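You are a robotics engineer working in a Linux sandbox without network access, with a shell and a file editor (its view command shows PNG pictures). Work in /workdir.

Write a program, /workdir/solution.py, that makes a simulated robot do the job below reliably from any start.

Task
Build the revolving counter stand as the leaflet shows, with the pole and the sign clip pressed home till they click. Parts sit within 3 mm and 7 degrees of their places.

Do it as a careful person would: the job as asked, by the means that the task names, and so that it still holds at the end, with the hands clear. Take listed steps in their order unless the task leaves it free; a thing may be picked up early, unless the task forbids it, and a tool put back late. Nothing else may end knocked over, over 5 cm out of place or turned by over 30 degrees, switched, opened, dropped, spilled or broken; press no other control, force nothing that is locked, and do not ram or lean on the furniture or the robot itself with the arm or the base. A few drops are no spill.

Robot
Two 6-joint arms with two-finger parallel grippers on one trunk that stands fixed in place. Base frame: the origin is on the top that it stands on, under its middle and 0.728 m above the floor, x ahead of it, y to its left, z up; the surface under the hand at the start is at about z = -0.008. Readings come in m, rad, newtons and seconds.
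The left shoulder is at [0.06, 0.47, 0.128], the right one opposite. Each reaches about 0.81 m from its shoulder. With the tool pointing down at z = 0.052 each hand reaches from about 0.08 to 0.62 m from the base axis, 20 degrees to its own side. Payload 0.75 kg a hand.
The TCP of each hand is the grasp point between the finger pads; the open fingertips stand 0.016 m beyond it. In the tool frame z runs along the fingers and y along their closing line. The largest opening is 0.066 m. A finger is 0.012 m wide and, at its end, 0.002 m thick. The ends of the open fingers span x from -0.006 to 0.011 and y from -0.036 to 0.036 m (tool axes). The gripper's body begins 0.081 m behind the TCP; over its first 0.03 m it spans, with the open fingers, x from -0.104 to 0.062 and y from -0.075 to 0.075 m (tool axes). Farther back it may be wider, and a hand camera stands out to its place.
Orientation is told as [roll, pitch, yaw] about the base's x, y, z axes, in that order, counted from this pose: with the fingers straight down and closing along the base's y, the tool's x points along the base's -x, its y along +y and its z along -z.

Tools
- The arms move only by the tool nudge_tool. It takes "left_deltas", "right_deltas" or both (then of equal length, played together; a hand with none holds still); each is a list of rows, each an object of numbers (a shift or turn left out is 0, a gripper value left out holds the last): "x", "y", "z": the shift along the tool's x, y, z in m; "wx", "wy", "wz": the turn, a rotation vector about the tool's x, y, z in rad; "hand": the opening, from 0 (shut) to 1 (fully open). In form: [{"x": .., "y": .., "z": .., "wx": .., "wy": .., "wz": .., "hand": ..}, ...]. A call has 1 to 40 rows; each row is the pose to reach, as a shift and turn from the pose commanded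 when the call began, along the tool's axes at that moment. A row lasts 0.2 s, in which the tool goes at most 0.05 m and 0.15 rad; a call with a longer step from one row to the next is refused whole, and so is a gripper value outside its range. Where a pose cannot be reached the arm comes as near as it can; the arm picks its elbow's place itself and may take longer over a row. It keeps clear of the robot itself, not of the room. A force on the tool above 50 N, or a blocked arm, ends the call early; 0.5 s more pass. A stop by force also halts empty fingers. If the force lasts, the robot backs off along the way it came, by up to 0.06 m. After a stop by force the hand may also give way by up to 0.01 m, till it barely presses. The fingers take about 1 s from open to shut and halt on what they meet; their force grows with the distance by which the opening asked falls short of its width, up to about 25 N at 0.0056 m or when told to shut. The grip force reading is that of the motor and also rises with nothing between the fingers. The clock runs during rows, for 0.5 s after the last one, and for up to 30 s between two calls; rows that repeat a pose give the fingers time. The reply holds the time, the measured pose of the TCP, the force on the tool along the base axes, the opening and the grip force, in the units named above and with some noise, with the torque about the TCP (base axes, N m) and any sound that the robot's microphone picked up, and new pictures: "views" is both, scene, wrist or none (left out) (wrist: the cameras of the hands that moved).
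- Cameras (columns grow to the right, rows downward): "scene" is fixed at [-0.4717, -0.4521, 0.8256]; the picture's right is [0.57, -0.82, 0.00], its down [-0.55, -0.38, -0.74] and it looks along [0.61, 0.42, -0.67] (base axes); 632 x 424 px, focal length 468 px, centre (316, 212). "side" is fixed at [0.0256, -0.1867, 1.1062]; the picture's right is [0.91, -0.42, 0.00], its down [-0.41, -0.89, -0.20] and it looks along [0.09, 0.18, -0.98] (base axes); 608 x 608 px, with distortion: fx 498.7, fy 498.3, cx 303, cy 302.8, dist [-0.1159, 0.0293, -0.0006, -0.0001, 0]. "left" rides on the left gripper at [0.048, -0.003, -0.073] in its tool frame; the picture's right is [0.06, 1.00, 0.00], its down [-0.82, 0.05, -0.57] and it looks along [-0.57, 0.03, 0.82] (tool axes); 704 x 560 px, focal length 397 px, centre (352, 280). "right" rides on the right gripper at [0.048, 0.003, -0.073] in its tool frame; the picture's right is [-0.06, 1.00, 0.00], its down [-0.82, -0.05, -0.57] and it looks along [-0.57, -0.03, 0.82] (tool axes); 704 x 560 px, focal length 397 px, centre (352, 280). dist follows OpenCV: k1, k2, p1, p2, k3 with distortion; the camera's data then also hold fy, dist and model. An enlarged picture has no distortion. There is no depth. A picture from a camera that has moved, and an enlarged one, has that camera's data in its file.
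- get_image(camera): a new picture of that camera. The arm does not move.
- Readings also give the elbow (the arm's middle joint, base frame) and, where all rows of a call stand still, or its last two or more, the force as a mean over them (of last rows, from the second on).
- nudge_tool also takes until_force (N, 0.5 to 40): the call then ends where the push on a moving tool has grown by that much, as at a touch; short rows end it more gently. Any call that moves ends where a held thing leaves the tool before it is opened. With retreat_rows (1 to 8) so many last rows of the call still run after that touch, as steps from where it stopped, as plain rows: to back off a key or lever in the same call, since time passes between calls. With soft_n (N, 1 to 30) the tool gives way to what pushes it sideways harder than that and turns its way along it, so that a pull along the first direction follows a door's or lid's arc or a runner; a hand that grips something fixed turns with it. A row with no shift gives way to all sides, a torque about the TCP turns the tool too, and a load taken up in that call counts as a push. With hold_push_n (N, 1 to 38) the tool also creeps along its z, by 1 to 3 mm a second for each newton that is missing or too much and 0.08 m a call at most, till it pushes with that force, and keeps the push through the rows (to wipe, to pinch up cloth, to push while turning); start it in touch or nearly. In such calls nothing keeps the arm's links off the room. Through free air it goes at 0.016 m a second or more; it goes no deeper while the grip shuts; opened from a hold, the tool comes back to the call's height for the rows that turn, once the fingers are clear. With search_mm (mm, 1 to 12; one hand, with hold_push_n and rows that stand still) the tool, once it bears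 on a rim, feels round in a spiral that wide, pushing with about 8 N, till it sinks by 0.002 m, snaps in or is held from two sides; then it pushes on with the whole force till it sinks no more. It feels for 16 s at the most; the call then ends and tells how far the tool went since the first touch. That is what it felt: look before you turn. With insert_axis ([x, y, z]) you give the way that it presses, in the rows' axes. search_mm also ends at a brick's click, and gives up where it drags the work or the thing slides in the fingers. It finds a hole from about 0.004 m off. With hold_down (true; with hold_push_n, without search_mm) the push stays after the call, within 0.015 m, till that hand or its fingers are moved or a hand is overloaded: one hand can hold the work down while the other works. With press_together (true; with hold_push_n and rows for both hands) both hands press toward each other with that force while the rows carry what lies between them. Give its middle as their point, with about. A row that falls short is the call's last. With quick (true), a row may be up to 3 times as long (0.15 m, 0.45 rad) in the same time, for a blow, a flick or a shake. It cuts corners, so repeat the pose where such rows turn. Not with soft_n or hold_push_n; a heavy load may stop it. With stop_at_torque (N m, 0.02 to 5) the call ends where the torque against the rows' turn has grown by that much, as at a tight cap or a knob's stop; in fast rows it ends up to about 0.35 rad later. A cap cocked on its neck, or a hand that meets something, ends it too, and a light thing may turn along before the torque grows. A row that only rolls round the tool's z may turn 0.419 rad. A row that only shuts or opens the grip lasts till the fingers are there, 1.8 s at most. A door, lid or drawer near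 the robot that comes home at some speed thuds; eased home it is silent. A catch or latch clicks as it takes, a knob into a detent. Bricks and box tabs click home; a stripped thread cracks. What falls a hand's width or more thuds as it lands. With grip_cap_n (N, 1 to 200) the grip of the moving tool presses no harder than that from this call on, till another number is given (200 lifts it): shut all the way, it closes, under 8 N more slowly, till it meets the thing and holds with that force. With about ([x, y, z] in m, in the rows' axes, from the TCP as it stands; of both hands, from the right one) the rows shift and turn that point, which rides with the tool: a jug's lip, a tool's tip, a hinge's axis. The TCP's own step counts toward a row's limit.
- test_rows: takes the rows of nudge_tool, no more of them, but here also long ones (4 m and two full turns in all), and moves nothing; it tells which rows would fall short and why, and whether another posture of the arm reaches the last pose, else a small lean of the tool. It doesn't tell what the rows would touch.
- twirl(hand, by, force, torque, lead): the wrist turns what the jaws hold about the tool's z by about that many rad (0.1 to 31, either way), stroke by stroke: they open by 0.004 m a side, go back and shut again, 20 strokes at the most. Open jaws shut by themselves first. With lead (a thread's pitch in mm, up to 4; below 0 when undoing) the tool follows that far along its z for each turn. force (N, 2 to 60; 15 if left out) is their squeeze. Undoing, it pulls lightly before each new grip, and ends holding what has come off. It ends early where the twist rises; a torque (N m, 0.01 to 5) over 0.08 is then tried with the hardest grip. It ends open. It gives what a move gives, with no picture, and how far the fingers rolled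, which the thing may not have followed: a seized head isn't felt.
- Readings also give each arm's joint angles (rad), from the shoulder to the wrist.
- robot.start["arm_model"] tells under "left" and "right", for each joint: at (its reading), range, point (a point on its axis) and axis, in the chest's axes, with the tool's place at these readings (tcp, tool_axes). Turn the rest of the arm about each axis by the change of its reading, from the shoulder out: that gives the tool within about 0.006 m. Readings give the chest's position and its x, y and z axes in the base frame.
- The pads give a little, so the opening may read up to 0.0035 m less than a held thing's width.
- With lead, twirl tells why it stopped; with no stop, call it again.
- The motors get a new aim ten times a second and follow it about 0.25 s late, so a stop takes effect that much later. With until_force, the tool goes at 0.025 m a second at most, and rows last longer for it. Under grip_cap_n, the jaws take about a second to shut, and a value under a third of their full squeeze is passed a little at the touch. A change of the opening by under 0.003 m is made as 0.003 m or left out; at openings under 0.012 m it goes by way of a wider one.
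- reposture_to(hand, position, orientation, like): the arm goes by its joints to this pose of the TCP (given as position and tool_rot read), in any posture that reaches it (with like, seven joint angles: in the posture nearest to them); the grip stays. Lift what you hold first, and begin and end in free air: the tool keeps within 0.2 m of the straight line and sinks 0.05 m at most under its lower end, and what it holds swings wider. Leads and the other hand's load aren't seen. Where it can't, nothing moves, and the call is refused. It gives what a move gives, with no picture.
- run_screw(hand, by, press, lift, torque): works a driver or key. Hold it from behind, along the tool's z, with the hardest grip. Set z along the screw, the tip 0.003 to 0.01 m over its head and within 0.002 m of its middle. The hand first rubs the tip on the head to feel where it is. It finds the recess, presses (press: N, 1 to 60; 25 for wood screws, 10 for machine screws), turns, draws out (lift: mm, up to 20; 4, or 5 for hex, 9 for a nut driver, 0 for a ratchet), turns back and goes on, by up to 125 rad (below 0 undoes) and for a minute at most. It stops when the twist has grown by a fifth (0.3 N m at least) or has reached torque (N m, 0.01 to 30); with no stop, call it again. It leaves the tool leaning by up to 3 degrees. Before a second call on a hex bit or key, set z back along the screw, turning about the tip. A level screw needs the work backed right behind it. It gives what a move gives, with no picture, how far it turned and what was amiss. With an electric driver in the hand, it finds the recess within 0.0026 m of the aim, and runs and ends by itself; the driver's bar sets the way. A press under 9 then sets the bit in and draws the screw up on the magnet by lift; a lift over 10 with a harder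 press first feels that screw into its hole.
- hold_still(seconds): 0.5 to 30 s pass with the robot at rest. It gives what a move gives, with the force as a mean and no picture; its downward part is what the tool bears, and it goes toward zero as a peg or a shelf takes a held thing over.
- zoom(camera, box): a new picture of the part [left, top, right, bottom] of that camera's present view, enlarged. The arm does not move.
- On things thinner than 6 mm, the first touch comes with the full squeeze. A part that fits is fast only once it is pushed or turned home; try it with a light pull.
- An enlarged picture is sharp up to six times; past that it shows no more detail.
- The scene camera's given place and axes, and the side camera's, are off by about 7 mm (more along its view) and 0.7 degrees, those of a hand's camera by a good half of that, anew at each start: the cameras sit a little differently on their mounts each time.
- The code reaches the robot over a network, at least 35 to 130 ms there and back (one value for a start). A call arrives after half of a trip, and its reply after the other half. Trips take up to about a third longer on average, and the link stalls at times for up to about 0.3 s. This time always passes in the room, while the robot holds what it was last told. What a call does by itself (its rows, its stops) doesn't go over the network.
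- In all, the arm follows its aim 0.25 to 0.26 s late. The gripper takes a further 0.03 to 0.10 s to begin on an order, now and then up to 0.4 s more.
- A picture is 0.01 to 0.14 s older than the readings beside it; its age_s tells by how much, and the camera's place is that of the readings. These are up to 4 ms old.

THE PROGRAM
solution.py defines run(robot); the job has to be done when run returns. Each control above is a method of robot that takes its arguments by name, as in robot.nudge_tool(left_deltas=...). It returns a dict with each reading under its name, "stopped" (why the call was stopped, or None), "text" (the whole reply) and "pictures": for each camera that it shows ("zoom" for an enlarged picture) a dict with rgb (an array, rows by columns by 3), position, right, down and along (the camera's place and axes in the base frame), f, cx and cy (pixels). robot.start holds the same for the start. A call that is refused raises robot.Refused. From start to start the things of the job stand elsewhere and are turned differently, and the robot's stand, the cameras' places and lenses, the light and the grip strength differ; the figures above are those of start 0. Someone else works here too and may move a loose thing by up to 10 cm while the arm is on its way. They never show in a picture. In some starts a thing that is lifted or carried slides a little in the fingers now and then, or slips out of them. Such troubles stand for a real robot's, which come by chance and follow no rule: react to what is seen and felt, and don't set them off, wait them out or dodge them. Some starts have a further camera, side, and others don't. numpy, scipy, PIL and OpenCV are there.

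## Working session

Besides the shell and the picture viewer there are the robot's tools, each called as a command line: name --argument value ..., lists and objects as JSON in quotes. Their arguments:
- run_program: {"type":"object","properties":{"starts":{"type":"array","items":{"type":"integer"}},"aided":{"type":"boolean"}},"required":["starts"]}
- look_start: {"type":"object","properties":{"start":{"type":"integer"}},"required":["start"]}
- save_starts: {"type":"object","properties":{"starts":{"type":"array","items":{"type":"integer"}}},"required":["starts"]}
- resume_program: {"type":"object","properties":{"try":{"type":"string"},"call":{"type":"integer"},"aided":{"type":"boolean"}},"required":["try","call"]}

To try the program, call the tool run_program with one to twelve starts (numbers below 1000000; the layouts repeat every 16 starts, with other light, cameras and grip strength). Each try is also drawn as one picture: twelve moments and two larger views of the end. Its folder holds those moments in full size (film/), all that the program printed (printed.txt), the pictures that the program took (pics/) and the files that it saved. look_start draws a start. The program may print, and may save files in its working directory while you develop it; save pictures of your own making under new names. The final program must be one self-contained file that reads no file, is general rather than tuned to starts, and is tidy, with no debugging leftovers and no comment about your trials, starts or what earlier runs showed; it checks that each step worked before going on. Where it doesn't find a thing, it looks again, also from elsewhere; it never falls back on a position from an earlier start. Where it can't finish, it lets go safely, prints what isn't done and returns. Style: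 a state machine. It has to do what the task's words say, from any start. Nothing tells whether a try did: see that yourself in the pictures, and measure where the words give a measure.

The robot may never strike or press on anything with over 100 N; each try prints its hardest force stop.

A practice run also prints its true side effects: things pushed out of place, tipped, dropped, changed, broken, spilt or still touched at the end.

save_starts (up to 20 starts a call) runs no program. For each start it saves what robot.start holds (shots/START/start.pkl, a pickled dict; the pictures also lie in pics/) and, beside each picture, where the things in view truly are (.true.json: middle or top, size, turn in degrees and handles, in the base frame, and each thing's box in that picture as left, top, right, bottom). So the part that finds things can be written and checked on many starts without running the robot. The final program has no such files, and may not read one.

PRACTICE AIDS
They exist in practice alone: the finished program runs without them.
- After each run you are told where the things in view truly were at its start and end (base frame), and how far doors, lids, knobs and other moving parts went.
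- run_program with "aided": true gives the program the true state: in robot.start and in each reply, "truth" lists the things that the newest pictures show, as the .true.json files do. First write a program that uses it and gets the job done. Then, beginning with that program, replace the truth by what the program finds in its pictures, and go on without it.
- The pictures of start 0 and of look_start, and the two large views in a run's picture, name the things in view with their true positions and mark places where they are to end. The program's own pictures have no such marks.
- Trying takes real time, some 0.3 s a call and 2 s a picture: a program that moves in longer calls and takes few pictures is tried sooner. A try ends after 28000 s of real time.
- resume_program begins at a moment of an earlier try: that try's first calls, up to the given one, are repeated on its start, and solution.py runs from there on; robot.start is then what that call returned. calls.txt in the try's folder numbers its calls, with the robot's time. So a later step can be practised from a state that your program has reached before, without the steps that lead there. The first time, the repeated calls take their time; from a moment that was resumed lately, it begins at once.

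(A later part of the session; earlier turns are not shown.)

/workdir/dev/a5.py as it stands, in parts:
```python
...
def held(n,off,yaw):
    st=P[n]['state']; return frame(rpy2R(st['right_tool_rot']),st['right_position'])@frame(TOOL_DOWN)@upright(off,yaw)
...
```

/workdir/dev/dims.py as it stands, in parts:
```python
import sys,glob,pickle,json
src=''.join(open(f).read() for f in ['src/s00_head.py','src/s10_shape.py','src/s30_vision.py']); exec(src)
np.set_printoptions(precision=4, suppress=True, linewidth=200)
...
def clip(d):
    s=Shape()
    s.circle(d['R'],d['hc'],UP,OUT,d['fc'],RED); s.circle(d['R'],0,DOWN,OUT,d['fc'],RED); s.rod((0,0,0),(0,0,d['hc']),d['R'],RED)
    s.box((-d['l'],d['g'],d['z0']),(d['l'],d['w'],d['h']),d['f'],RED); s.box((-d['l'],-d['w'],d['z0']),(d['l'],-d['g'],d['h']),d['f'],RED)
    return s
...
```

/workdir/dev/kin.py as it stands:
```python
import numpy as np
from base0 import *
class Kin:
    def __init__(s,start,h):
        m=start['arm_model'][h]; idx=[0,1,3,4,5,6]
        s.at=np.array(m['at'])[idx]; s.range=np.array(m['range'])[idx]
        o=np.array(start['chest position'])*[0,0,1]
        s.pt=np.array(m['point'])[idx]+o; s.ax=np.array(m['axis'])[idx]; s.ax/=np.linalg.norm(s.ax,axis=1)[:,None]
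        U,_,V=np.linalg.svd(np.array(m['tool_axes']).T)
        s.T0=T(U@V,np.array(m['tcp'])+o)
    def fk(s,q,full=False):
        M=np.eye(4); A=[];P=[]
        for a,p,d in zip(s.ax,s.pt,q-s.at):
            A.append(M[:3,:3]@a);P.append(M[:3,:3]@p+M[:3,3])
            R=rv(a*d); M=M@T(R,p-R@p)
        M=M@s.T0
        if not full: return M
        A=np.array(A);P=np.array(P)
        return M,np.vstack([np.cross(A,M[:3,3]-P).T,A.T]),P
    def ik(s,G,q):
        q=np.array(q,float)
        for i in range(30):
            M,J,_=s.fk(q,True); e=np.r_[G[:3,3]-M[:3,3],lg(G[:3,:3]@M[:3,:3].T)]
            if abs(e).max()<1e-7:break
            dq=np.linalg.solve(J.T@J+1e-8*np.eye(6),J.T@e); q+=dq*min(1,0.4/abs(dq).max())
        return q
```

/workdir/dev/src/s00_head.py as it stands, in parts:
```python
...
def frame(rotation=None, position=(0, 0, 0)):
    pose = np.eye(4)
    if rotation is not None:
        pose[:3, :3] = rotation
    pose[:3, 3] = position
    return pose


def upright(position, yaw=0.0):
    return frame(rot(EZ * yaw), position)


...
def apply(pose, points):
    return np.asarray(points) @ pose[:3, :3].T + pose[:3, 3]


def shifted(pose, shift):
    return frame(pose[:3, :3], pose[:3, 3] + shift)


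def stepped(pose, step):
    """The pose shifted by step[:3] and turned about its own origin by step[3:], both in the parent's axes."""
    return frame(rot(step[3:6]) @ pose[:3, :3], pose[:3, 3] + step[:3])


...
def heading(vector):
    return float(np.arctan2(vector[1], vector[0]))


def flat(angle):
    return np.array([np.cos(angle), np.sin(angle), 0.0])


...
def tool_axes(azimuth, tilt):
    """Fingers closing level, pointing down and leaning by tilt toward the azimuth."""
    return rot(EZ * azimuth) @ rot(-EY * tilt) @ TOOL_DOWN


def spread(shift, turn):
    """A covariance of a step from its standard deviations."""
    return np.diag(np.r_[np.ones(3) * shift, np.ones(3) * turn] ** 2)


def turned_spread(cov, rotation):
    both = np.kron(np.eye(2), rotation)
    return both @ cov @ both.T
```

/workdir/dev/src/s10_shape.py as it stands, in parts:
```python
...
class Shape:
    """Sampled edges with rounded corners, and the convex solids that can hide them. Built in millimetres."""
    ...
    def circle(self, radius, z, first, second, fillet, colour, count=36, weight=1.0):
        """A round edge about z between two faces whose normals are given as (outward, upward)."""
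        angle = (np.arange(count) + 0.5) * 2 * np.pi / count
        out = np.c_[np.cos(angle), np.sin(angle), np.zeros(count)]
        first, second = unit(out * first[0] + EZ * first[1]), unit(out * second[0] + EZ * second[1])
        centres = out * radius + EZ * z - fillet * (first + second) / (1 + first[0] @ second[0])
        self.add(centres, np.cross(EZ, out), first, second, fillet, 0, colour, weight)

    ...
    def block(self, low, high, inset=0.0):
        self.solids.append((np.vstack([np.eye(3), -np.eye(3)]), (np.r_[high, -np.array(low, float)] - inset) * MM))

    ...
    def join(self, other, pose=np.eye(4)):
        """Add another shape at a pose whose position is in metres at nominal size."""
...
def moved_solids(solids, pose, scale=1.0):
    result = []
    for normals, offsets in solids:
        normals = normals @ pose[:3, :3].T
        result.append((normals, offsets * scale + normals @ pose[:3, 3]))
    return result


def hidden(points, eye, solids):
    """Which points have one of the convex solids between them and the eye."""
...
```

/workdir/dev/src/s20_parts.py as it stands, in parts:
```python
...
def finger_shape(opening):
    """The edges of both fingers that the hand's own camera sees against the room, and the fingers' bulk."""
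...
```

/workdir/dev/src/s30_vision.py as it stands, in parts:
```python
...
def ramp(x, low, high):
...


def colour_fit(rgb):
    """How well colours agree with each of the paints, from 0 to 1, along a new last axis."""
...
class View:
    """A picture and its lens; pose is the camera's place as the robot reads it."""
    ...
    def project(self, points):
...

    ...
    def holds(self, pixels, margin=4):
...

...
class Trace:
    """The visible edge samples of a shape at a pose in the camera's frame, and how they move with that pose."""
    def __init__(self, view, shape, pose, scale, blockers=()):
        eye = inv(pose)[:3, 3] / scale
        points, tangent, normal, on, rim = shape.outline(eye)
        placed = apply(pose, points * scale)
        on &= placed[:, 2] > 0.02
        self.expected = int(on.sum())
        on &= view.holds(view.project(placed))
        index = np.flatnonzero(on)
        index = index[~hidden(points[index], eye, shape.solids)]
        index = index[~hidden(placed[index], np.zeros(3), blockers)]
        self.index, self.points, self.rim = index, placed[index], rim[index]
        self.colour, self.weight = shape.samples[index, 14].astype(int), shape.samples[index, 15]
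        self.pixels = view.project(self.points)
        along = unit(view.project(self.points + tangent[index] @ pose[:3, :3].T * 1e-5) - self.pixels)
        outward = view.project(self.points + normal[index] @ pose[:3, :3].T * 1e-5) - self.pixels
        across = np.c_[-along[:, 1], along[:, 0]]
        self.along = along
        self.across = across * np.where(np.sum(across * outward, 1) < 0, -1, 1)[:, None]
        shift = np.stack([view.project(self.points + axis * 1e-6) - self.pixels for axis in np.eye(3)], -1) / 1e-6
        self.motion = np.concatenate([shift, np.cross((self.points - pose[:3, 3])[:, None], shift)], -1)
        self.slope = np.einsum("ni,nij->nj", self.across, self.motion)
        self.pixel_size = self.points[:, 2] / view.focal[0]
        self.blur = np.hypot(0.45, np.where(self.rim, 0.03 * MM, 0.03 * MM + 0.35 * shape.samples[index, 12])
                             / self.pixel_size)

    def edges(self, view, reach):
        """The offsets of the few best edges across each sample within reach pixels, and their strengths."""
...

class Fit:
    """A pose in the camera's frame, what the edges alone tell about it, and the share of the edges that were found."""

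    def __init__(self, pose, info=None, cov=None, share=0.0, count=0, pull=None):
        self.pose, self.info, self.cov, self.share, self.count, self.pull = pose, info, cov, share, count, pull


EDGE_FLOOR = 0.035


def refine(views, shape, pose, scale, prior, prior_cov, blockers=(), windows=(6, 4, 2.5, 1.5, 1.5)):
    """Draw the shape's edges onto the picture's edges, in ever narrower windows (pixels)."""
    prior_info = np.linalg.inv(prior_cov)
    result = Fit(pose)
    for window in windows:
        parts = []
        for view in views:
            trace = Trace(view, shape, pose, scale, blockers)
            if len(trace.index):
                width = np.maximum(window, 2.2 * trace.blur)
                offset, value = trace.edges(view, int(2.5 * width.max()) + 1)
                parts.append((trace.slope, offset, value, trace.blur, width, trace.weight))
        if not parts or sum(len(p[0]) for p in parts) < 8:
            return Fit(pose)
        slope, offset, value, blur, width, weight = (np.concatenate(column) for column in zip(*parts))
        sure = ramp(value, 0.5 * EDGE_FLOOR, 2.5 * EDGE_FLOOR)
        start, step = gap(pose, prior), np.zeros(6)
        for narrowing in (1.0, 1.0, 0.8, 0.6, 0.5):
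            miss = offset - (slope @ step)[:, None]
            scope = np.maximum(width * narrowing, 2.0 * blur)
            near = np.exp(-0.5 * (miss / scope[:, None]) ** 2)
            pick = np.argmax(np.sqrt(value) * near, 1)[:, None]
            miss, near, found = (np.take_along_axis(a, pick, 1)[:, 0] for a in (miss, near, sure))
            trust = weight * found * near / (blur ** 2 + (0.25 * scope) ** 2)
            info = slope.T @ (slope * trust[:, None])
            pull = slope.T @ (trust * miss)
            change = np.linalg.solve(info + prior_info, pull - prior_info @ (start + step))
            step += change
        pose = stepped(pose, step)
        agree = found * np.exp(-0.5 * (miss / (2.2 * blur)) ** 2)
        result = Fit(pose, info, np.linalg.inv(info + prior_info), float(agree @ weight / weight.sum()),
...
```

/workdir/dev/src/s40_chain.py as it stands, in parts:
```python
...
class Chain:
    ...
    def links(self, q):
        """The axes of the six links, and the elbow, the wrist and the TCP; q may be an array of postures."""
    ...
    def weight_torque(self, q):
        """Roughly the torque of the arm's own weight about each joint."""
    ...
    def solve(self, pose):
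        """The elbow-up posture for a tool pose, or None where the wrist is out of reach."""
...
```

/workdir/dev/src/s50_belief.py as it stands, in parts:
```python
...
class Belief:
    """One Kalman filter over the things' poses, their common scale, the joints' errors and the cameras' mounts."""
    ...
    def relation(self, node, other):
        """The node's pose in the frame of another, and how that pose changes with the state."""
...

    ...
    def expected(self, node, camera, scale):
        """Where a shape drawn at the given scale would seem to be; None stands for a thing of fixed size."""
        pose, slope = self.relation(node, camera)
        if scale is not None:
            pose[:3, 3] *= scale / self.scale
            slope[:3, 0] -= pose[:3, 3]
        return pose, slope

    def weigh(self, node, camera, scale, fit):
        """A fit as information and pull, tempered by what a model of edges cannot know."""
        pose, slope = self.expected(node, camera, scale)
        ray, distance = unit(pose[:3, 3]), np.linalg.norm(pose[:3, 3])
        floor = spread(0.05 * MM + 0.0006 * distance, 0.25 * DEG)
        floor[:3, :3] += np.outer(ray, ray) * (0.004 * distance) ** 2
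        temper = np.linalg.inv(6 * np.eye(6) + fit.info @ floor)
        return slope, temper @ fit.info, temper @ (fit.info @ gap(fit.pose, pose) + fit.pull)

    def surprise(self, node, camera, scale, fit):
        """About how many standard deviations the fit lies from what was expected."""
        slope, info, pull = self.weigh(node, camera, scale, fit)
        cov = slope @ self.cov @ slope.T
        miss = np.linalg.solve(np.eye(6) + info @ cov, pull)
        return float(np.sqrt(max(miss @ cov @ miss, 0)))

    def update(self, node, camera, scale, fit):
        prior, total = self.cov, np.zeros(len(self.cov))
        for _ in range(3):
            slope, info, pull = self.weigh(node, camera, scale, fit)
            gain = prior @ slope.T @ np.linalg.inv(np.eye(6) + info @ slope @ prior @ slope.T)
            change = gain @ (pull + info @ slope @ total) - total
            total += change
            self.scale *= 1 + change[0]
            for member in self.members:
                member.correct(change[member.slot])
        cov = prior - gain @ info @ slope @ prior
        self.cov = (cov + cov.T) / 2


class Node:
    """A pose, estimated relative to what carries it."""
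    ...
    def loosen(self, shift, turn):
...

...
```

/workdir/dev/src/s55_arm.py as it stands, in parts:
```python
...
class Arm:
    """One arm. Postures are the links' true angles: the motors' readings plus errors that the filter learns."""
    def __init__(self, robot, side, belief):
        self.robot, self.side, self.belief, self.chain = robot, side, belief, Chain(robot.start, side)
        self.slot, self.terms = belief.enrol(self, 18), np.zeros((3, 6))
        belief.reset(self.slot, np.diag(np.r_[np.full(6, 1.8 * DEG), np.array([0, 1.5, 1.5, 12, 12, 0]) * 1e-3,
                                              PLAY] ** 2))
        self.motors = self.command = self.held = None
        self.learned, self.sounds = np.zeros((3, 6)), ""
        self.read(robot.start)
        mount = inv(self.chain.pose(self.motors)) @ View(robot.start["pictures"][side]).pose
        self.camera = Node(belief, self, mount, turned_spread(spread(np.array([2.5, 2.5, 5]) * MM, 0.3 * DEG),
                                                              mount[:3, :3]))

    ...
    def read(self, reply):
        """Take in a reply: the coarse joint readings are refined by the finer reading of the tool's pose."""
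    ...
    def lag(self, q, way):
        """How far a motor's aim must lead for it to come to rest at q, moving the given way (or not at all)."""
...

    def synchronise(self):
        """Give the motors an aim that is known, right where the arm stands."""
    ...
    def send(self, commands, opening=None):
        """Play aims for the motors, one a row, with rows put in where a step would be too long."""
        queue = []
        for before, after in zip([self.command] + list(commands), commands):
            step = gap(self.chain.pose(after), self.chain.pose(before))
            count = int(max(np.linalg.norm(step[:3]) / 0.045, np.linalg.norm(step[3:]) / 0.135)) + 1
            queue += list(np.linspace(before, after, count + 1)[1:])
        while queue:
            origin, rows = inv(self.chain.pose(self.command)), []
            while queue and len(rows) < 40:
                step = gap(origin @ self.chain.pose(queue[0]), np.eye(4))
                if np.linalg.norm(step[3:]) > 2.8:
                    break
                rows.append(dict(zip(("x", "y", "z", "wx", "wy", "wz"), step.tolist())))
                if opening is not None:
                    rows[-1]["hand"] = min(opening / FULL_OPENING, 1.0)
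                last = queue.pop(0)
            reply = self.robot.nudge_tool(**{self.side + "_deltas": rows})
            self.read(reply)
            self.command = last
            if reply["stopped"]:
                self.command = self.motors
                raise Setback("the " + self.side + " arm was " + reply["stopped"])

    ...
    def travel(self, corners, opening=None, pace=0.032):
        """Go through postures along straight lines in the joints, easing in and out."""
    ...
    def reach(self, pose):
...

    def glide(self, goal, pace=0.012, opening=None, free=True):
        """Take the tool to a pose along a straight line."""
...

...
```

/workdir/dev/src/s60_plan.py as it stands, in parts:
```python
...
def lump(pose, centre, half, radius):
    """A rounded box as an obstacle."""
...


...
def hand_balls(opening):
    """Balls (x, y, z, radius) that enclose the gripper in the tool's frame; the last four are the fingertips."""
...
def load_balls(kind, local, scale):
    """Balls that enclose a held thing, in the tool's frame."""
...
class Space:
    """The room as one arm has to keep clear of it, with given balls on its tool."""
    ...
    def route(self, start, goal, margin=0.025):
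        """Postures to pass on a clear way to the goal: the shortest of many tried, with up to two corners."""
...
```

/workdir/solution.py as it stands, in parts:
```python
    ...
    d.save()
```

View /workdir/dev/m.png

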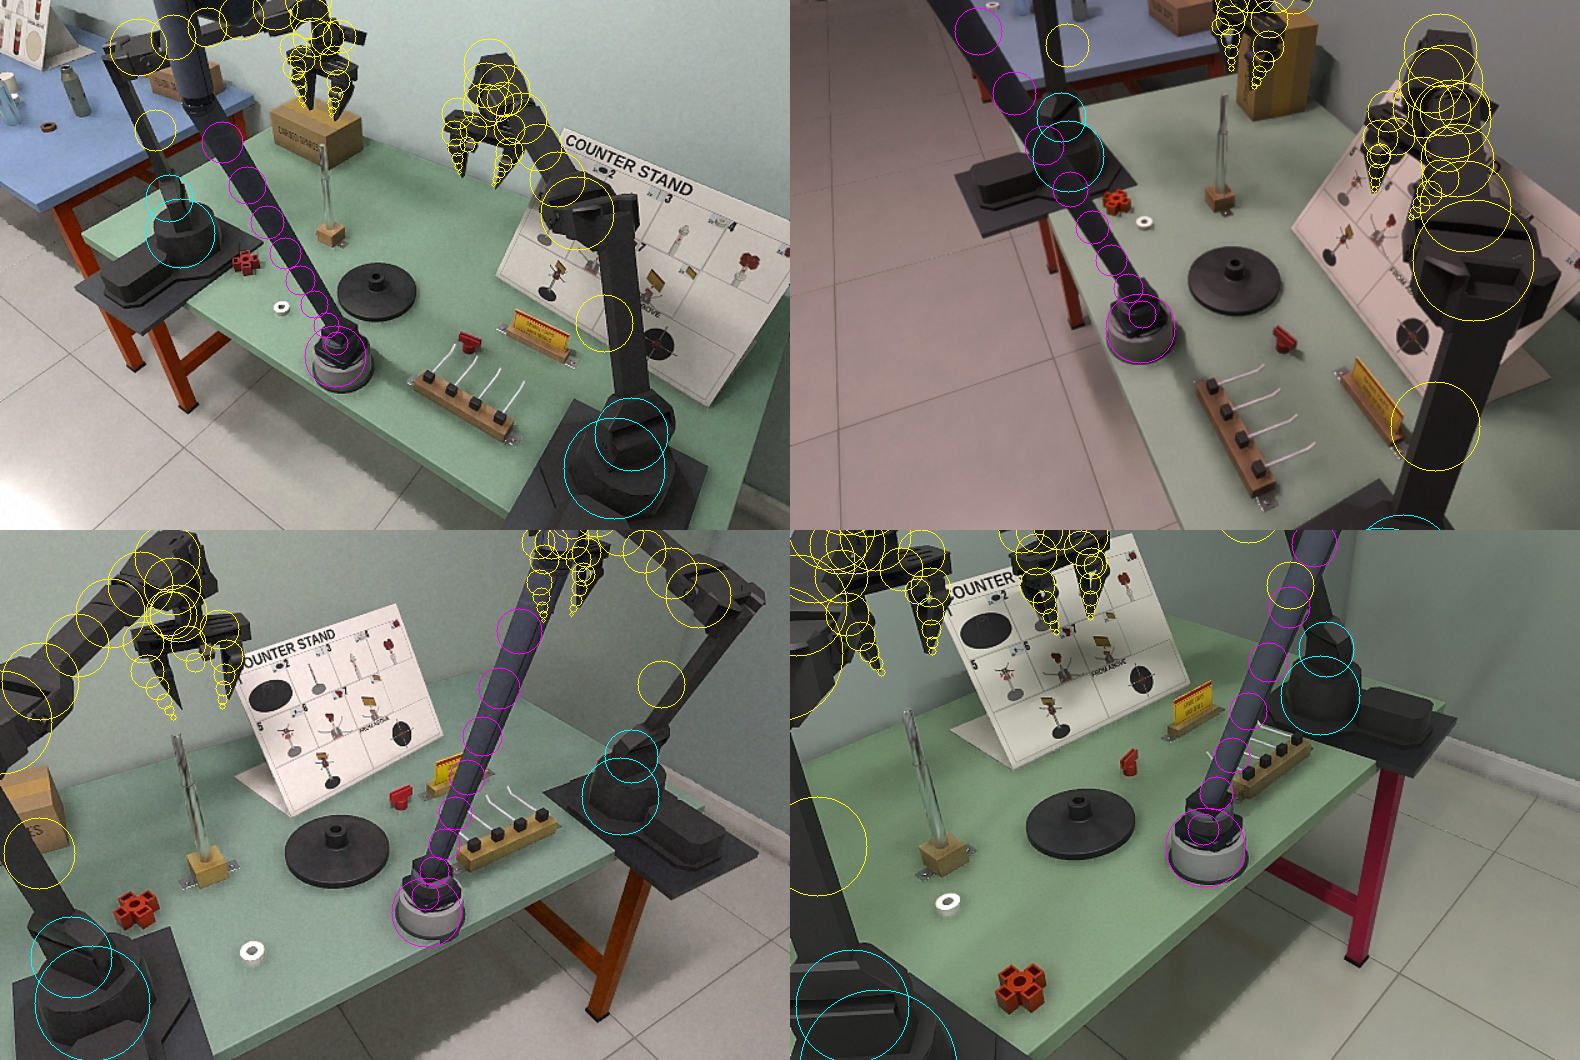

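```bash
cd /workdir/dev/src; cat > s65_scene.py <<'EOF'


# ---------------------------------------------------------------- the scene: looking, finding, obstacles

ORIGIN = np.eye(4)
MAST = [bar((0.005, 0, 0.05), (-0.22, 0, 0.8), 0.027), lump(ORIGIN, (0, 0, 0.06), (0.02, 0.02, 0.03), 0.018),
        lump(ORIGIN, (0, 0, 0.01), (0.025, 0.025, 0.012), 0.028)]
UNSEEN_HEIGHT = 0.285
LEAFLET_WIDTH, LEAFLET_LENGTH, LEAFLET_LEAN = 0.42, 0.297, 26 * DEG


def standing(height, lean=0.0):
    """A way to rest: upright, at a height over the table that is known to a millimetre or so."""
    return upright((0, 0, height * MM)), lean


RESTS = {FOOT: [standing(0)], BLOCK: [standing(0)], RING: [standing(0)], HUB: [standing(0)], CLIP: [standing(0)],
         HOOK: [standing(25, 3 * DEG)], CARD: [standing(5, 3 * DEG)]}
HOLDERS = {HOOK: ((-19, -24, -25), (19, 24, -0.5)), CARD: ((-64, -14, -5), (64, 14, 12))}


class Scene:
    def __init__(self, robot):
        self.robot, self.belief = robot, Belief()
        self.arms = [Arm(robot, side, self.belief) for side in ("left", "right")]
        self.table = Node(self.belief, None, upright((0, 0, -0.005)), spread(np.array([0, 0, 6 * MM]), 0))
        self.things, self.holders, self.rays = [], [], []
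        self.leaflet, self.surveyed = [], False
        for arm in self.arms:
            self.sight_fingers(arm, View(robot.start["pictures"][arm.side]))

    def of(self, kind):
        return [thing for thing in self.things if thing.kind is kind]

    def other(self, arm):
        return self.arms[arm is self.arms[0]]

    # obstacles

    def bulk(self, thing):
        scale = self.belief.scale
        return [lump(thing.pose, centre * scale, half * scale, radius) for centre, half, radius in thing.kind.bulk]

    def space(self, arm, opening=None, skip=(), load=None, tips=True):
        """What the arm must keep clear of; load is a (kind, pose in the tool's frame) to carry along."""
        obstacles = MAST + self.leaflet
        for each in self.arms:
            base = upright(each.chain.shoulder)
            obstacles += [lump(base, (-0.05, 0, -0.13), (0.16, 0.105, 0.004), 0.002),
                          lump(base, (-0.04, 0, -0.105), (0.08, 0.04, 0.012), 0.028),
                          lump(base, (0, 0, -0.08), (0.02, 0.02, 0.0), 0.045), lump(base, (0, 0, -0.02), (0, 0, 0), 0.045)]
        other = self.other(arm)
        _, elbow, wrist, _ = other.chain.links(other.posture)
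        obstacles += [bar(other.chain.shoulder, elbow, 0.05), bar(elbow, wrist, 0.045),
                      lump(other.pose, (0, 0, -0.16), (0, 0, 0.04), 0.045),
                      lump(other.pose, (-0.021, 0, -0.105), (0.07, 0.06, 0.012), 0.016),
                      lump(other.pose, (0, 0, -0.036), (0.008, other.opening / 2 + 0.012, 0.04), 0.014)]
        for thing in self.things:
            if thing not in skip and thing.parent is not arm:
                obstacles += self.bulk(thing)
        for owner, pose, low, high in self.holders:
            if owner not in skip:
                obstacles.append(lump(pose, (low + high) / 2 * MM, (high - low) / 2 * MM, 0.0))
        balls = hand_balls(arm.opening if opening is None else opening)
        balls = balls if tips else balls[:-4]
        if load:
            balls = np.vstack([balls, load_balls(*load, self.belief.scale)])
        return Space(arm.chain, balls, obstacles, self.table.pose[2, 3] if self.surveyed else UNSEEN_HEIGHT)

    def screens(self, arm, pose, kind, thing=None):
        """The solids that may hide a thing at this pose in the camera's frame."""
        scale, back = self.belief.scale, inv(arm.camera.pose)
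        solids = moved_solids(finger_shape(arm.opening).screens, inv(arm.camera.local))
        spot = apply(pose, kind.mark * scale)
        for other in self.things:
            centre = apply(back @ other.pose, other.kind.mark * scale)
            nearest = spot * np.clip(centre @ spot / (spot @ spot), 0, 1)
            if other is not thing and np.linalg.norm(centre - nearest) < 0.6 * (kind.size + other.kind.size):
                solids += moved_solids(other.kind.shape.solids, back @ other.pose, scale)
        holders = [(back @ place, low, high) for _, place, low, high in self.holders]
        if thing is None and kind in HOLDERS and (arm.camera.pose @ pose)[2, 2] > 0.9:
            holders.append((pose, *HOLDERS[kind]))
        for place, low, high in holders:
            holder = Shape()
            holder.block(low, high)
            solids += moved_solids(holder.solids, place, scale)
        return solids

    # looking at what is known

    def picture(self, arm, box=None):
        if box is None:
            return View(self.robot.get_image(camera=arm.side)["pictures"][arm.side])
        return View(self.robot.zoom(camera=arm.side, box=[int(edge) for edge in box])["pictures"]["zoom"])

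    def sight_fingers(self, arm, view):
        guess, slope = self.belief.expected(arm, arm.camera, None)
        cov = slope @ self.belief.cov @ slope.T + spread(0.3 * MM, 0.1 * DEG)
        fit = locate(view, finger_shape(arm.opening), guess, 1.0, cov)
        if fit.share > 0.6:
            self.belief.update(arm, arm.camera, None, fit)

    def sight(self, arm, view, thing, shift=1.5 * MM, turn=1.5 * DEG, least=0.5):
        """Fit a thing where it is expected, give or take a shift and turn in its parent's axes, and learn from it."""
        belief, scale = self.belief, self.belief.scale
        guess, slope = belief.expected(thing, arm.camera, scale)
        slack = spread(shift, turn * np.array([1, 1, thing.kind.period > 0]))
        cov = slope @ belief.cov @ slope.T + slope[:, thing.slot] @ slack @ slope[:, thing.slot].T
        fit = locate(view, thing.kind.shape, guess, scale, cov + spread(0.3 * MM, 0.2 * DEG),
                     self.screens(arm, guess, thing.kind, thing))
        if fit.share < least or fit.count < 20:
            return False
        if belief.surprise(thing, arm.camera, scale, fit) > 4:
            thing.loosen(3 * shift, 3 * turn * np.array([1, 1, thing.kind.period > 0]))
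        belief.update(thing, arm.camera, scale, fit)
        return True

    def framing(self, arm, things, margin=0.012):
        """The part of the camera's picture that shows the things, or None if that is most of it."""
        lens, pixels = View(self.robot.start["pictures"][arm.side]), []
        for thing in things:
            pose = self.belief.expected(thing, arm.camera, self.belief.scale)[0]
            trace = Trace(lens, thing.kind.shape, pose, self.belief.scale)
            room = margin / trace.pixel_size[:, None]
            pixels += [trace.pixels - room, trace.pixels + room]
        pixels = np.clip(np.vstack(pixels), 0, lens.size) if pixels else []
        if not len(pixels) or (np.ptp(pixels, axis=0) / lens.size).max() > 0.8:
            return None
        size = lens.size * max((np.ptp(pixels, axis=0) / lens.size).max(), 0.25)
        corner = np.clip((pixels.min(0) + pixels.max(0) - size) / 2, 0, lens.size - size)
        return np.r_[corner, corner + size]

    def look(self, arm, things, **slack):
        """Take one picture of the things; returns those that were seen in it."""
        view = self.picture(arm, self.framing(arm, things))
        return [thing for thing in things if self.sight(arm, view, thing, **slack)]

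    # finding what is not known

    def open_pixels(self, arm, view):
        """Which pixels show the table within reach, past the fingers and the robot's own stand."""
        pixels = np.stack(np.meshgrid(*(np.arange(2, size, 4) for size in view.size)), -1)
        rays, camera = view.ray(pixels).reshape(-1, 3), arm.camera.pose
        slant = rays @ camera[2, :3]
        depth = np.minimum((self.table.pose[2, 3] - camera[2, 3]) / np.minimum(slant, -1e-6), 2.0)
        spots = apply(camera, rays * depth[:, None])
        free = ~hidden(rays * depth[:, None], np.zeros(3),
                       moved_solids(finger_shape(arm.opening).screens, inv(arm.camera.local)))
        free &= (spots[:, 0] > -0.1) & (np.linalg.norm(spots[:, :2], axis=1) < 0.75)
        mask = free.reshape(pixels.shape[:2]).astype(np.uint8)
        return cv2.resize(mask, tuple(view.size), interpolation=cv2.INTER_NEAREST) > 0

    def guesses(self, arm, view, kind, rests, pixels):
        """The poses, best first, in which the kind's edges fit a patch of its colour."""
        camera, scale, ranked = arm.camera.pose, self.belief.scale, []
        ray = camera[:3, :3] @ view.ray(pixels.mean(0))
        shrink = maps = None
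        for rest, lean in rests:
            period = kind.period if abs(rest[2, 2]) > 0.9 else 2 * np.pi
            for yaw in np.arange(0, period + 1e-6, 12 * DEG if kind.size > 0.08 else 18 * DEG):
                pose = upright(self.table.pose[:3, 3], yaw) @ frame(rest[:3, :3], rest[:3, 3] * scale)
                mark = apply(pose, kind.mark * scale)
                depth = (mark[2] - camera[2, 3]) / min(ray[2], -1e-6)
                span = kind.size * scale / depth * view.focal[0]
                if not 0.25 * span < np.ptp(pixels, axis=0).max() < 2.2 * span:
                    continue
                pose = shifted(pose, camera[:3, 3] + ray * depth - mark)
                trace = Trace(view, kind.shape, inv(camera) @ pose, scale)
                if len(trace.index) < 20:
                    continue
                if maps is None:
                    shrink = max(1.0, span / 36)
                    maps = edge_maps(view, shrink)
                shifts = np.stack(np.meshgrid(np.arange(-7, 8), np.arange(-7, 8)), -1).reshape(-1, 1, 2) * shrink
                chosen = np.unique(np.linspace(0, len(trace.index) - 1, 100).astype(int))
                scores = overlay_score(trace, chosen, trace.pixels[chosen] + shifts, maps, shrink)
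                moved = camera[:3, :3] @ view.ray(pixels.mean(0) + shifts[np.argmax(scores), 0])
                ranked.append((scores.max(), shifted(pose, moved * depth * ray[2] / moved[2] - ray * depth), lean))
        return sorted(ranked, key=lambda entry: -entry[0])

    def detect(self, arm, view, wanted, least=0.72):
        """Look for things of the wanted kinds, each with its ways to rest; returns (fit, kind, lean), best first."""
        camera, scale, found = arm.camera.pose, self.belief.scale, []
        free, paints = self.open_pixels(arm, view), colour_fit(view.smooth)
        for kind, rests in wanted.items():
            mask = ((paints[..., kind.paint] > 0.5) & free).astype(np.uint8)
            count, labels, stats, _ = cv2.connectedComponentsWithStats(mask)
            for label in np.flatnonzero(stats[:, 4] > 60)[1:]:
                pixels = np.argwhere(labels == label)[:, ::-1]
                fits = []
                for score, pose, lean in self.guesses(arm, view, kind, rests, pixels)[:2]:
                    if score > 0.2:
                        guess = inv(camera) @ pose
                        cov = turned_spread(spread(0.04 * kind.size, np.array([3, 3, 6]) * DEG), camera[:3, :3].T)
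                        cov[:3, :3] += np.outer(guess[:3, 3], guess[:3, 3]) * (self.belief.cov[0, 0] + 0.02 ** 2)
                        fit = locate(view, kind.shape, guess, scale, cov, self.screens(arm, guess, kind))
                        if fit.share > least and fit.count > 0.6 * fit.unhidden:
                            fits.append((fit, kind, lean, pose))
                found += sorted(fits, key=lambda entry: -entry[0].share)[:1]
        return sorted(found, key=lambda entry: -entry[0].share)

    def resting(self, pose, kind, lean):
        """The attachment of a thing that rests on the table at about this pose."""
        yaw = 10 * DEG if kind.period or abs(pose[2, 2]) < 0.9 else 0
        return self.table, inv(self.table.pose) @ pose, spread(
            np.array([0.05, 0.05, 1.5 * MM if lean else 0.15 * MM]), np.array([lean + 0.1 * DEG] * 2 + [yaw]))

    def crowded(self, pose, kind):
        spot = apply(pose, kind.mark)
        return any(np.linalg.norm((apply(thing.pose, thing.kind.mark) - spot)[:2]) < 0.028 for thing in self.things)

    def take_stock(self, arm, view, counts, least=0.72):
        """Sight all that is known in a wide picture, and add what is still missing of the counts per kind."""
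        for thing in sorted(self.things, key=lambda each: -each.kind.size):
            if thing.kind is not POLE:
                self.sight(arm, view, thing, least=0.65)
        wanted = {kind: RESTS[kind] for kind in counts if len(self.of(kind)) < counts[kind]}
        for fit, kind, lean, pose in self.detect(arm, view, wanted, least):
            if len(self.of(kind)) < counts[kind] and not self.crowded(pose, kind):
                thing = Node(self.belief, *self.resting(pose, kind, lean), kind)
                self.belief.update(thing, arm.camera, fit.scale, fit)
                self.things.append(thing)
EOF
python3 - <<'EOF'
s=open('s30_vision.py').read()
s=s.replace("        self.expected = int(on.sum())\n        on &= view.holds(view.project(placed))\n        index = np.flatnonzero(on)\n        index = index[~hidden(points[index], eye, shape.solids)]\n",
"        index = np.flatnonzero(on)\n        index = index[~hidden(points[index], eye, shape.solids)]\n        self.unhidden = len(index)\n        index = index[view.holds(view.project(placed[index]))]\n")
a=s.index('class Fit:')
s=s[:a]+'''class Fit:
    """A pose in the camera's frame, what the edges alone tell about it, and the share of the edges that were found."""

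    def __init__(self, pose, scale):
        self.pose, self.scale = pose, scale
        self.info = self.pull = None
        self.share, self.count, self.unhidden = 0.0, 0, 0


EDGE_FLOOR = 0.035


def refine(view, shape, pose, scale, prior, prior_cov, screens, windows):
    """Draw the shape's edges onto the picture's edges, in ever narrower windows (pixels)."""
    prior_info, fit = np.linalg.inv(prior_cov), Fit(pose, scale)
    for window in windows:
        trace = Trace(view, shape, fit.pose, scale, screens)
        if len(trace.index) < 8:
            return Fit(pose, scale)
        width = np.maximum(window, 2.2 * trace.blur)
        offset, value = trace.edges(view, int(2.5 * width.max()) + 1)
        sure = ramp(value, 0.5 * EDGE_FLOOR, 2.5 * EDGE_FLOOR)
        start, step = gap(fit.pose, prior), np.zeros(6)
        for narrowing in (1.0, 1.0, 0.8, 0.6, 0.5):
            miss = offset - (trace.slope @ step)[:, None]
            scope = np.maximum(width * narrowing, 2.0 * trace.blur)
            near = np.exp(-0.5 * (miss / scope[:, None]) ** 2)
            pick = np.argmax(np.sqrt(value) * near, 1)[:, None]
            miss, near, found = (np.take_along_axis(a, pick, 1)[:, 0] for a in (miss, near, sure))
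            trust = trace.weight * found * near / (trace.blur ** 2 + (0.25 * scope) ** 2)
            info, pull = trace.slope.T @ (trace.slope * trust[:, None]), trace.slope.T @ (trust * miss)
            change = np.linalg.solve(info + prior_info, pull - prior_info @ (start + step))
            step += change
        agree = found * np.exp(-0.5 * (miss / (2.2 * trace.blur)) ** 2)
        fit.pose, fit.info, fit.pull = stepped(fit.pose, step), info, pull - info @ change
        fit.share, fit.count, fit.unhidden = agree @ trace.weight / trace.weight.sum(), len(agree), trace.unhidden
    return fit


def edge_maps(view, shrink):
    """Edge strength by direction, and the fit of the paints, in a picture shrunk by a factor."""
    small = cv2.resize(view.smooth, None, fx=1 / shrink, fy=1 / shrink, interpolation=cv2.INTER_AREA)
    level = np.log(small + 25)
    grey = level.mean(2, keepdims=True)
    level = np.concatenate([grey, 1.4 * (level - grey)], 2)
    dx, dy = cv2.Sobel(level, cv2.CV_32F, 1, 0, scale=0.25), cv2.Sobel(level, cv2.CV_32F, 0, 1, scale=0.25)
    xx, yy, xy = np.sum(dx * dx, 2), np.sum(dy * dy, 2), np.sum(dx * dy, 2)
    direction = 0.5 * np.arctan2(2 * xy, xx - yy)
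    strength = (xx + yy) / (xx + yy + (2.5 * EDGE_FLOOR) ** 2)
    maps = [cv2.GaussianBlur(strength * np.maximum(np.cos(2 * direction - k * np.pi / 4), 0) ** 2, (0, 0), 0.9)
            for k in range(8)]
    return np.array(maps), np.moveaxis(colour_fit(small), -1, 0)


def overlay_score(trace, chosen, pixels, maps, shrink):
    """How well the chosen samples overlie edges of their direction and colour, for each set of their places."""
    (edges, paints), across = maps, trace.across[chosen]
    weight = trace.weight[chosen] * np.where(trace.rim[chosen], 1, 0.6)
    bins = np.round(np.arctan2(across[:, 1], across[:, 0]) * 8 / np.pi).astype(int) % 8
    spots, limit = (pixels + 0.5) / shrink - 0.5, np.array(edges.shape[:0:-1]) - 1
    at = np.clip(np.round(spots).astype(int), 0, limit)
    inner = np.clip(np.round(spots - 1.2 * across).astype(int), 0, limit)
    value = edges[bins, at[..., 1], at[..., 0]] * (0.3 + 0.7 * paints[trace.colour[chosen], inner[..., 1], inner[..., 0]])
    return value @ weight / weight.sum()


def search(view, shape, guess, scale, cov, screens):
    """The few poses around a guess at which the shape's edges best overlie the picture's, and how coarsely."""
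    trace = Trace(view, shape, guess, scale, screens)
    if len(trace.index) < 8:
        return [], 1
    root = np.linalg.cholesky(cov)
    chosen = np.unique(np.linspace(0, len(trace.index) - 1, 120).astype(int))
    motion = trace.motion[chosen] @ root
    effect = np.einsum("nij,nik->jk", motion, motion) / len(chosen)
    shrink = float(np.clip(np.sqrt(np.trace(effect) / 2) / 5, 1, max(1, np.ptp(trace.pixels, axis=0).max() / 45)))
    maps = edge_maps(view, shrink)
    sizes, axes = np.linalg.eigh(effect / shrink ** 2)
    sizes = np.sqrt(np.maximum(sizes, 1e-9))
    random = np.random.default_rng(1)
    draws = np.vstack([np.zeros(6), 1.3 * random.standard_normal((4000, 6))])
    for width, count in ((2.0, 40), (1.2, 24), (0.7, 12), (0.4, 8), (0, 3)):
        pixels = trace.pixels[chosen] + (draws @ motion.reshape(-1, 6).T).reshape(len(draws), -1, 2)
        scores = overlay_score(trace, chosen, pixels, maps, shrink) - 0.002 * np.sum(draws ** 2, 1)
        pool, leaders = draws[np.argsort(-scores)[:600]], []
        while len(pool) and len(leaders) < count:
            leaders.append(pool[0])
            pool = pool[np.linalg.norm((pool - pool[0]) @ axes * sizes, axis=1) > 2.0]
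        leaders = np.array(leaders)
        jitter = random.standard_normal((len(leaders), 1500 // count, 6)) * np.minimum(width / sizes, 0.7)
        draws = np.vstack([leaders, (leaders[:, None] + jitter @ axes.T).reshape(-1, 6)])
    return [stepped(guess, root @ draw) for draw in leaders], shrink


def locate(view, shape, guess, scale, cov, screens=()):
    """Search around the guess, and refine the best finds."""
    poses, shrink = search(view, shape, guess, scale, cov, screens)
    windows = [w for w in (2.5 * shrink, 1.5 * shrink, shrink) if w > 2] + [2, 1.5]
    fits = [refine(view, shape, pose, scale, guess, cov, screens, windows) for pose in poses]
    return max(fits + [Fit(guess, scale)], key=lambda fit: fit.share)
'''
open('s30_vision.py','w').write(s)
s=open('s50_belief.py').read()
s=s.replace("def weigh(self, node, camera, scale, fit)","def weigh(self, node, camera, fit)").replace("def surprise(self, node, camera, scale, fit)","def surprise(self, node, camera, fit)").replace("def update(self, node, camera, scale, fit)","def update(self, node, camera, fit)").replace("self.weigh(node, camera, scale, fit)","self.weigh(node, camera, fit)").replace("        pose, slope = self.expected(node, camera, scale)\n        ray","        pose, slope = self.expected(node, camera, fit.scale)\n        ray")
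s=s.replace('''given scale would seem to be; None stands for a thing of fixed size."""
        pose, slope = self.relation(node, camera)
        if scale is not None:''','''given scale would seem to be; the fingers have no kind and no scale."""
        pose, slope = self.relation(node, camera)
        if node.kind:''')
open('s50_belief.py','w').write(s)
s=open('s55_arm.py').read()
s=s.replace("self.motors = self.command = self.held = None","self.motors = self.command = self.held = self.kind = None")
open('s55_arm.py','w').write(s)
s=open('s65_scene.py').read()
s=s.replace("expected(arm, arm.camera, None)","expected(arm, arm.camera, 1.0)").replace("update(arm, arm.camera, None, fit)","update(arm, arm.camera, fit)").replace("arm.camera, scale, fit)","arm.camera, fit)").replace("arm.camera, fit.scale, fit)","arm.camera, fit)")
open('s65_scene.py','w').write(s)
EOF
cat > s70_job.py <<'EOF'


# ---------------------------------------------------------------- the job

COUNTS = {FOOT: 1, BLOCK: 1, RING: 1, HUB: 1, HOOK: 4, CLIP: 1, CARD: 1}
OVERVIEWS = ((0.27, 80, 0, 0), (0.33, 75, 0, 16), (0.29, 55, -55, 0), (0.30, 60, 85, 0), (0.21, 75, 0, -14))


class Job:
    def __init__(self, robot):
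        self.scene = Scene(robot)

    def go(self, arm, posture, opening=None):
        load = (arm.held.kind, arm.held.local) if arm.held else None
        space = self.scene.space(arm, max(arm.opening, opening or 0), load=load)
        arm.travel(space.route(arm.posture, posture), opening)

    def overview(self, arm, radius, bearing, swing, tilt):
        """A posture high over the table; the angles count in degrees toward the robot's middle."""
        inward = -np.sign(arm.chain.shoulder[1]) * DEG
        position = arm.chain.shoulder * [1, 1, 0] + radius * flat(bearing * inward) + EZ * (UNSEEN_HEIGHT + 0.055)
        return arm.reach(frame(tool_axes((bearing + swing) * inward, tilt * DEG), position))

    def park(self, arm):
        self.go(arm, self.overview(arm, 0.2, 50, 0, 0))

    def survey(self):
        scene = self.scene
        for arm in scene.arms:
            arm.synchronise()
            arm.glide(shifted(arm.pose, EZ * max(UNSEEN_HEIGHT + 0.055 - arm.pose[2, 3], 0.01)), 0.03)
        self.park(scene.arms[1])
        for arm in scene.arms:
            for overview in OVERVIEWS:
                self.go(arm, self.overview(arm, *overview))
                scene.take_stock(arm, scene.picture(arm), COUNTS)
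            self.park(arm)


def run(robot):
    Job(robot).survey()
EOF
cd ..; cat > debug.py <<'EOF'


# ================================================================ DEV LAYER
import pickle, time, traceback, sys
np.set_printoptions(precision=4, suppress=True, linewidth=220)
DEV = dict(n=0, log=[], truth=None, out=None, calls=0, scene=None, sights=[], moves=[], t0=time.time())
def say(*a):
    if DEV['out'] is None: DEV['out'] = open('log.txt', 'w')
    print('[%3d]' % DEV['calls'], *a, file=DEV['out'], flush=True)
def mm(v): return np.round(np.asarray(v) * 1e3, 1)
def dg(v): return np.round(np.degrees(v), 1)
class Spy:
    def __init__(self, robot): self.robot, self.start, self.Refused = robot, robot.start, robot.Refused
    def __getattr__(self, name):
        def call(**kw):
            r = getattr(self.robot, name)(**kw); DEV['calls'] += 1
            if r.get('truth'): DEV['truth'] = r['truth']
            keep = dict(r)
            keep['pictures'] = {k: {**p, 'rgb': cv2.imencode('.png', p['rgb'])[1]} for k, p in r.get('pictures', {}).items()}
            DEV['log'].append((name, kw, keep))
            if r.get('stopped'): say('STOPPED', r['stopped'])
            for line in r['text'].splitlines():
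                if not line.startswith(('time', 'left', 'right', 'chest')) and name == 'nudge_tool': say('TEXT', line[:200])
            return r
        return call
def paint(view, shape, pose, scale, screens, im, col):
    t = Trace(view, shape, pose, scale, screens)
    for u in t.pixels: cv2.circle(im, (int(u[0] * 16), int(u[1] * 16)), 16, col, -1, cv2.LINE_AA, 4)
    return t
_locate = locate
def locate(view, shape, guess, scale, cov, screens=()):
    fit = _locate(view, shape, guess, scale, cov, screens); DEV['fit'] = (fit, guess, screens)
    if not hasattr(view, 'im'):
        DEV['n'] += 1; view.im = view.rgb[..., ::-1].copy(); view.name = 'v%03d.jpg' % DEV['n']
    t = paint(view, shape, fit.pose, scale, screens, view.im, (0, 255, 255) if fit.share > 0.7 else (255, 255, 0) if fit.share > 0.5 else (255, 0, 255))
    if len(t.pixels): cv2.putText(view.im, '%.2f' % fit.share, tuple(int(v) for v in t.pixels.max(0)), 0, 0.45, (255, 255, 255), 1)
    cv2.imwrite(view.name, view.im, [cv2.IMWRITE_JPEG_QUALITY, 92])
    return fit
_update = Belief.update
def update(self, node, camera, fit):
    s = self.surprise(node, camera, fit); before = inv(camera.parent.pose) @ node.pose
    _update(self, node, camera, fit); after = inv(camera.parent.pose) @ node.pose; e = gap(after, before)
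    say('   v%03d' % DEV['n'], camera.parent.side[0], (node.kind.name if node.kind else 'fingers').ljust(12), 'share %.2f n %3d surprise %.1f' % (fit.share, fit.count, s), 'moved', mm(e[:3]), dg(e[3:]), 'at', mm(node.pose[:3, 3]), 's %.4f' % self.scale)
Belief.update = update
_sight = Scene.sight
def sight(self, arm, view, thing, *a, **k):
    ok = _sight(self, arm, view, thing, *a, **k); fit = DEV['fit'][0]
    if not ok and fit.count: say('   v%03d' % DEV['n'], arm.side[0], thing.kind.name, 'NOT SEEN share %.2f n %d/%d' % (fit.share, fit.count, fit.unhidden))
    return ok
Scene.sight = sight
_settle = Arm.settle
def settle(self, goal, point, tolerance, *a, **k):
    c = DEV['calls']; m0 = self.miss(goal, point); r = _settle(self, goal, point, tolerance, *a, **k); m = self.miss(goal, point)
    say('   settle', DEV['calls'] - c, 'from', mm(m0[:3]), 'to', mm(m[:3]), dg(m[3:])); return r
Arm.settle = settle
_learn = Arm.learn
def learn(self, way, before):
    DEV['moves'].append((self.side, way.copy(), before, self.motors, self.command, self.chain.weight_torque(self.motors), self.lag(self.motors, way))); _learn(self, way, before)
Arm.learn = learn
_init = Scene.__init__
def init(self, robot): DEV['scene'] = self; _init(self, robot)
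Scene.__init__ = init
def report():
    sc = DEV['scene']
    say('scale %.4f +- %.4f table' % (sc.belief.scale, np.sqrt(sc.belief.cov[0, 0])), mm(sc.table.pose[2, 3]))
    for a in sc.arms: say(a.side, 'offsets', dg(a.terms[0]), 'flex', mm(a.terms[1]), 'learned', mm(a.learned[1]), mm(a.learned[2]))
    for t in sc.things: say(t.kind.name.ljust(12), mm(t.pose[:3, 3]), 'yaw', dg(heading(t.pose[:3, 0])), 'tilt', dg(t.pose[:2, 2]))
_run = run
def run(robot):
    try: _run(Spy(robot))
    except Exception: say(traceback.format_exc()); print(traceback.format_exc()[-700:])
    report(); say('real %.0f s, cpu %.0f s' % (time.time() - DEV['t0'], time.process_time()))
    if not DEV.get('replay'): pickle.dump((robot.start, DEV['log'], DEV['moves']), open('rec.pkl', 'wb'))
EOF
cat > build.py <<'EOF'
import glob,sys,os
os.chdir(os.path.dirname(os.path.abspath(__file__)))
src=''.join(open(f).read() for f in sorted(glob.glob('src/s*.py')))
open('final.py','w').write(src)
extra=''.join(open(f).read() for f in sys.argv[1:] if f!='final')
open('../solution.py','w').write(src if 'final' in sys.argv else src+extra+open('debug.py').read())
compile(open('../solution.py').read(),'solution.py','exec'); print(len(src.splitlines()),'lines')
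EOF
cat > replay.py <<'EOF'
"""replay.py RUN : feed recorded replies to the current solution.py (pictures and moves in recorded order)"""
import sys,os,pickle,cv2,glob
rec=glob.glob(f'/workdir/runs/{sys.argv[1]}*/rec.pkl')[0]
start,log,_=pickle.load(open(rec,'rb'))
out='/workdir/dev/rp/'+sys.argv[1]; os.makedirs(out,exist_ok=True); os.chdir(out)
for f in glob.glob('*.jpg'): os.remove(f)
class Fake:
    Refused=ValueError
    def __init__(s): s.start=start; s.i=0
    def __getattr__(s,name):
        def call(**kw):
            if s.i>=len(log): raise EOFError('end of record')
            n,k,r=log[s.i]; s.i+=1
            assert (n in('zoom','get_image'))==(name in('zoom','get_image')),(s.i,n,name)
            r=dict(r); P={a:{**p,'rgb':cv2.imdecode(p['rgb'],1)} for a,p in r['pictures'].items()}
            if P: p=list(P.values())[0]; P={'zoom':p,'left':p,'right':p}
            r['pictures']=P; return r
        return call
g={}; exec(compile(open('/workdir/solution.py').read(),'solution.py','exec'),g); g['DEV']['replay']=True; g['run'](Fake())
EOF
cp src/s30_vision.py /dev/null; python3 build.py
```

```text
1305 lines
```

run_program --starts '[0]' --aided true

```text
start 0: the program ran to its end; ended at 3 s after 3 calls; force stops 0; side effects: none; picture: runs/009_start0/film.png
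truly, at the start (base frame, m): cast stand foot middle [0.186, 0.063, 0.016], turned -113.0 degrees; bearing ring middle [0.041, 0.188, -0.002], turned -108.0 degrees; hook hub middle [0.092, 0.336, 0.005], turned -42.0 degrees; display hook middle [0.087, -0.149, 0.016], turned -1.0 degrees; display hook middle [0.086, -0.194, 0.016], turned -1.0 degrees; display hook middle [0.085, -0.24, 0.016], turned -1.0 degrees; display hook middle [0.084, -0.285, 0.016], turned -1.0 degrees; sign card middle [0.244, -0.26, 0.028], turned -91.0 degrees; stand pole middle [0.266, 0.249, 0.115], turned -91.0 degrees; sign clip middle [0.164, -0.162, 0.01], turned -83.0 degrees; leaflet middle [0.423, -0.351, 0.134], turned -101.0 degrees; carton of carded spares middle [0.552, 0.533, 0.042], turned -95.0 degrees
truly, at the end (base frame, m): cast stand foot middle [0.186, 0.063, 0.016], turned -113.0 degrees; bearing ring middle [0.041, 0.188, -0.002], turned -108.0 degrees; hook hub middle [0.092, 0.336, 0.005], turned -42.0 degrees; display hook middle [0.087, -0.149, 0.016], turned -1.0 degrees; display hook middle [0.086, -0.194, 0.016], turned -1.0 degrees; display hook middle [0.085, -0.24, 0.016], turned -1.0 degrees; display hook middle [0.084, -0.285, 0.016], turned -1.0 degrees; sign card middle [0.244, -0.26, 0.028], turned -91.0 degrees; stand pole middle [0.266, 0.249, 0.115], turned -91.0 degrees; sign clip middle [0.164, -0.162, 0.01], turned -83.0 degrees; leaflet middle [0.423, -0.351, 0.134], turned -101.0 degrees
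le "solution.py", line 1305, in run
    Job(robot).survey()
    ~~~~~~~~~~~~~~~~~^^
  File "solution.py", line 1295, in survey
    arm.glide(shifted(arm.pose, EZ * max(UNSEEN_HEIGHT + 0.055 - arm.pose[2, 3], 0.01)), 0.03)
    ~~~~~~~~~^^^^^^^^^^^^^^^^^^^^^^^^^^^^^^^^^^^^^^^^^^^^^^^^^^^^^^^^^^^^^^^^^^^^^^^^^^^^^^^^^
  File "solution.py", line 919, in glide
    self.follow([self.reach(stepped(start, step * k / count)) for k in range(1, count + 1)], opening, free)
                 ~~~~~~~~~~^^^^^^^^^^^^^^^^^^^^^^^^^^^^^^^^^^
  File "solution.py", line 911, in reach
    raise Setback("a pose is out of the " + self.side + " arm's reach")
<run_path>.Setback: a pose is out of the right arm's reach
```

```bash
cd /workdir/dev; python3 - <<'EOF'
s=open('src/s70_job.py').read()
s=s.replace("""            arm.glide(shifted(arm.pose, EZ * max(UNSEEN_HEIGHT + 0.055 - arm.pose[2, 3], 0.01)), 0.03)
""","""            raised = arm.posture
            while arm.chain.pose(raised)[2, 3] < UNSEEN_HEIGHT + 0.055:
                raised[1] -= 0.02
            arm.travel([raised])
""")
open('src/s70_job.py','w').write(s)
EOF
python3 build.py
```

```text
1308 lines
```

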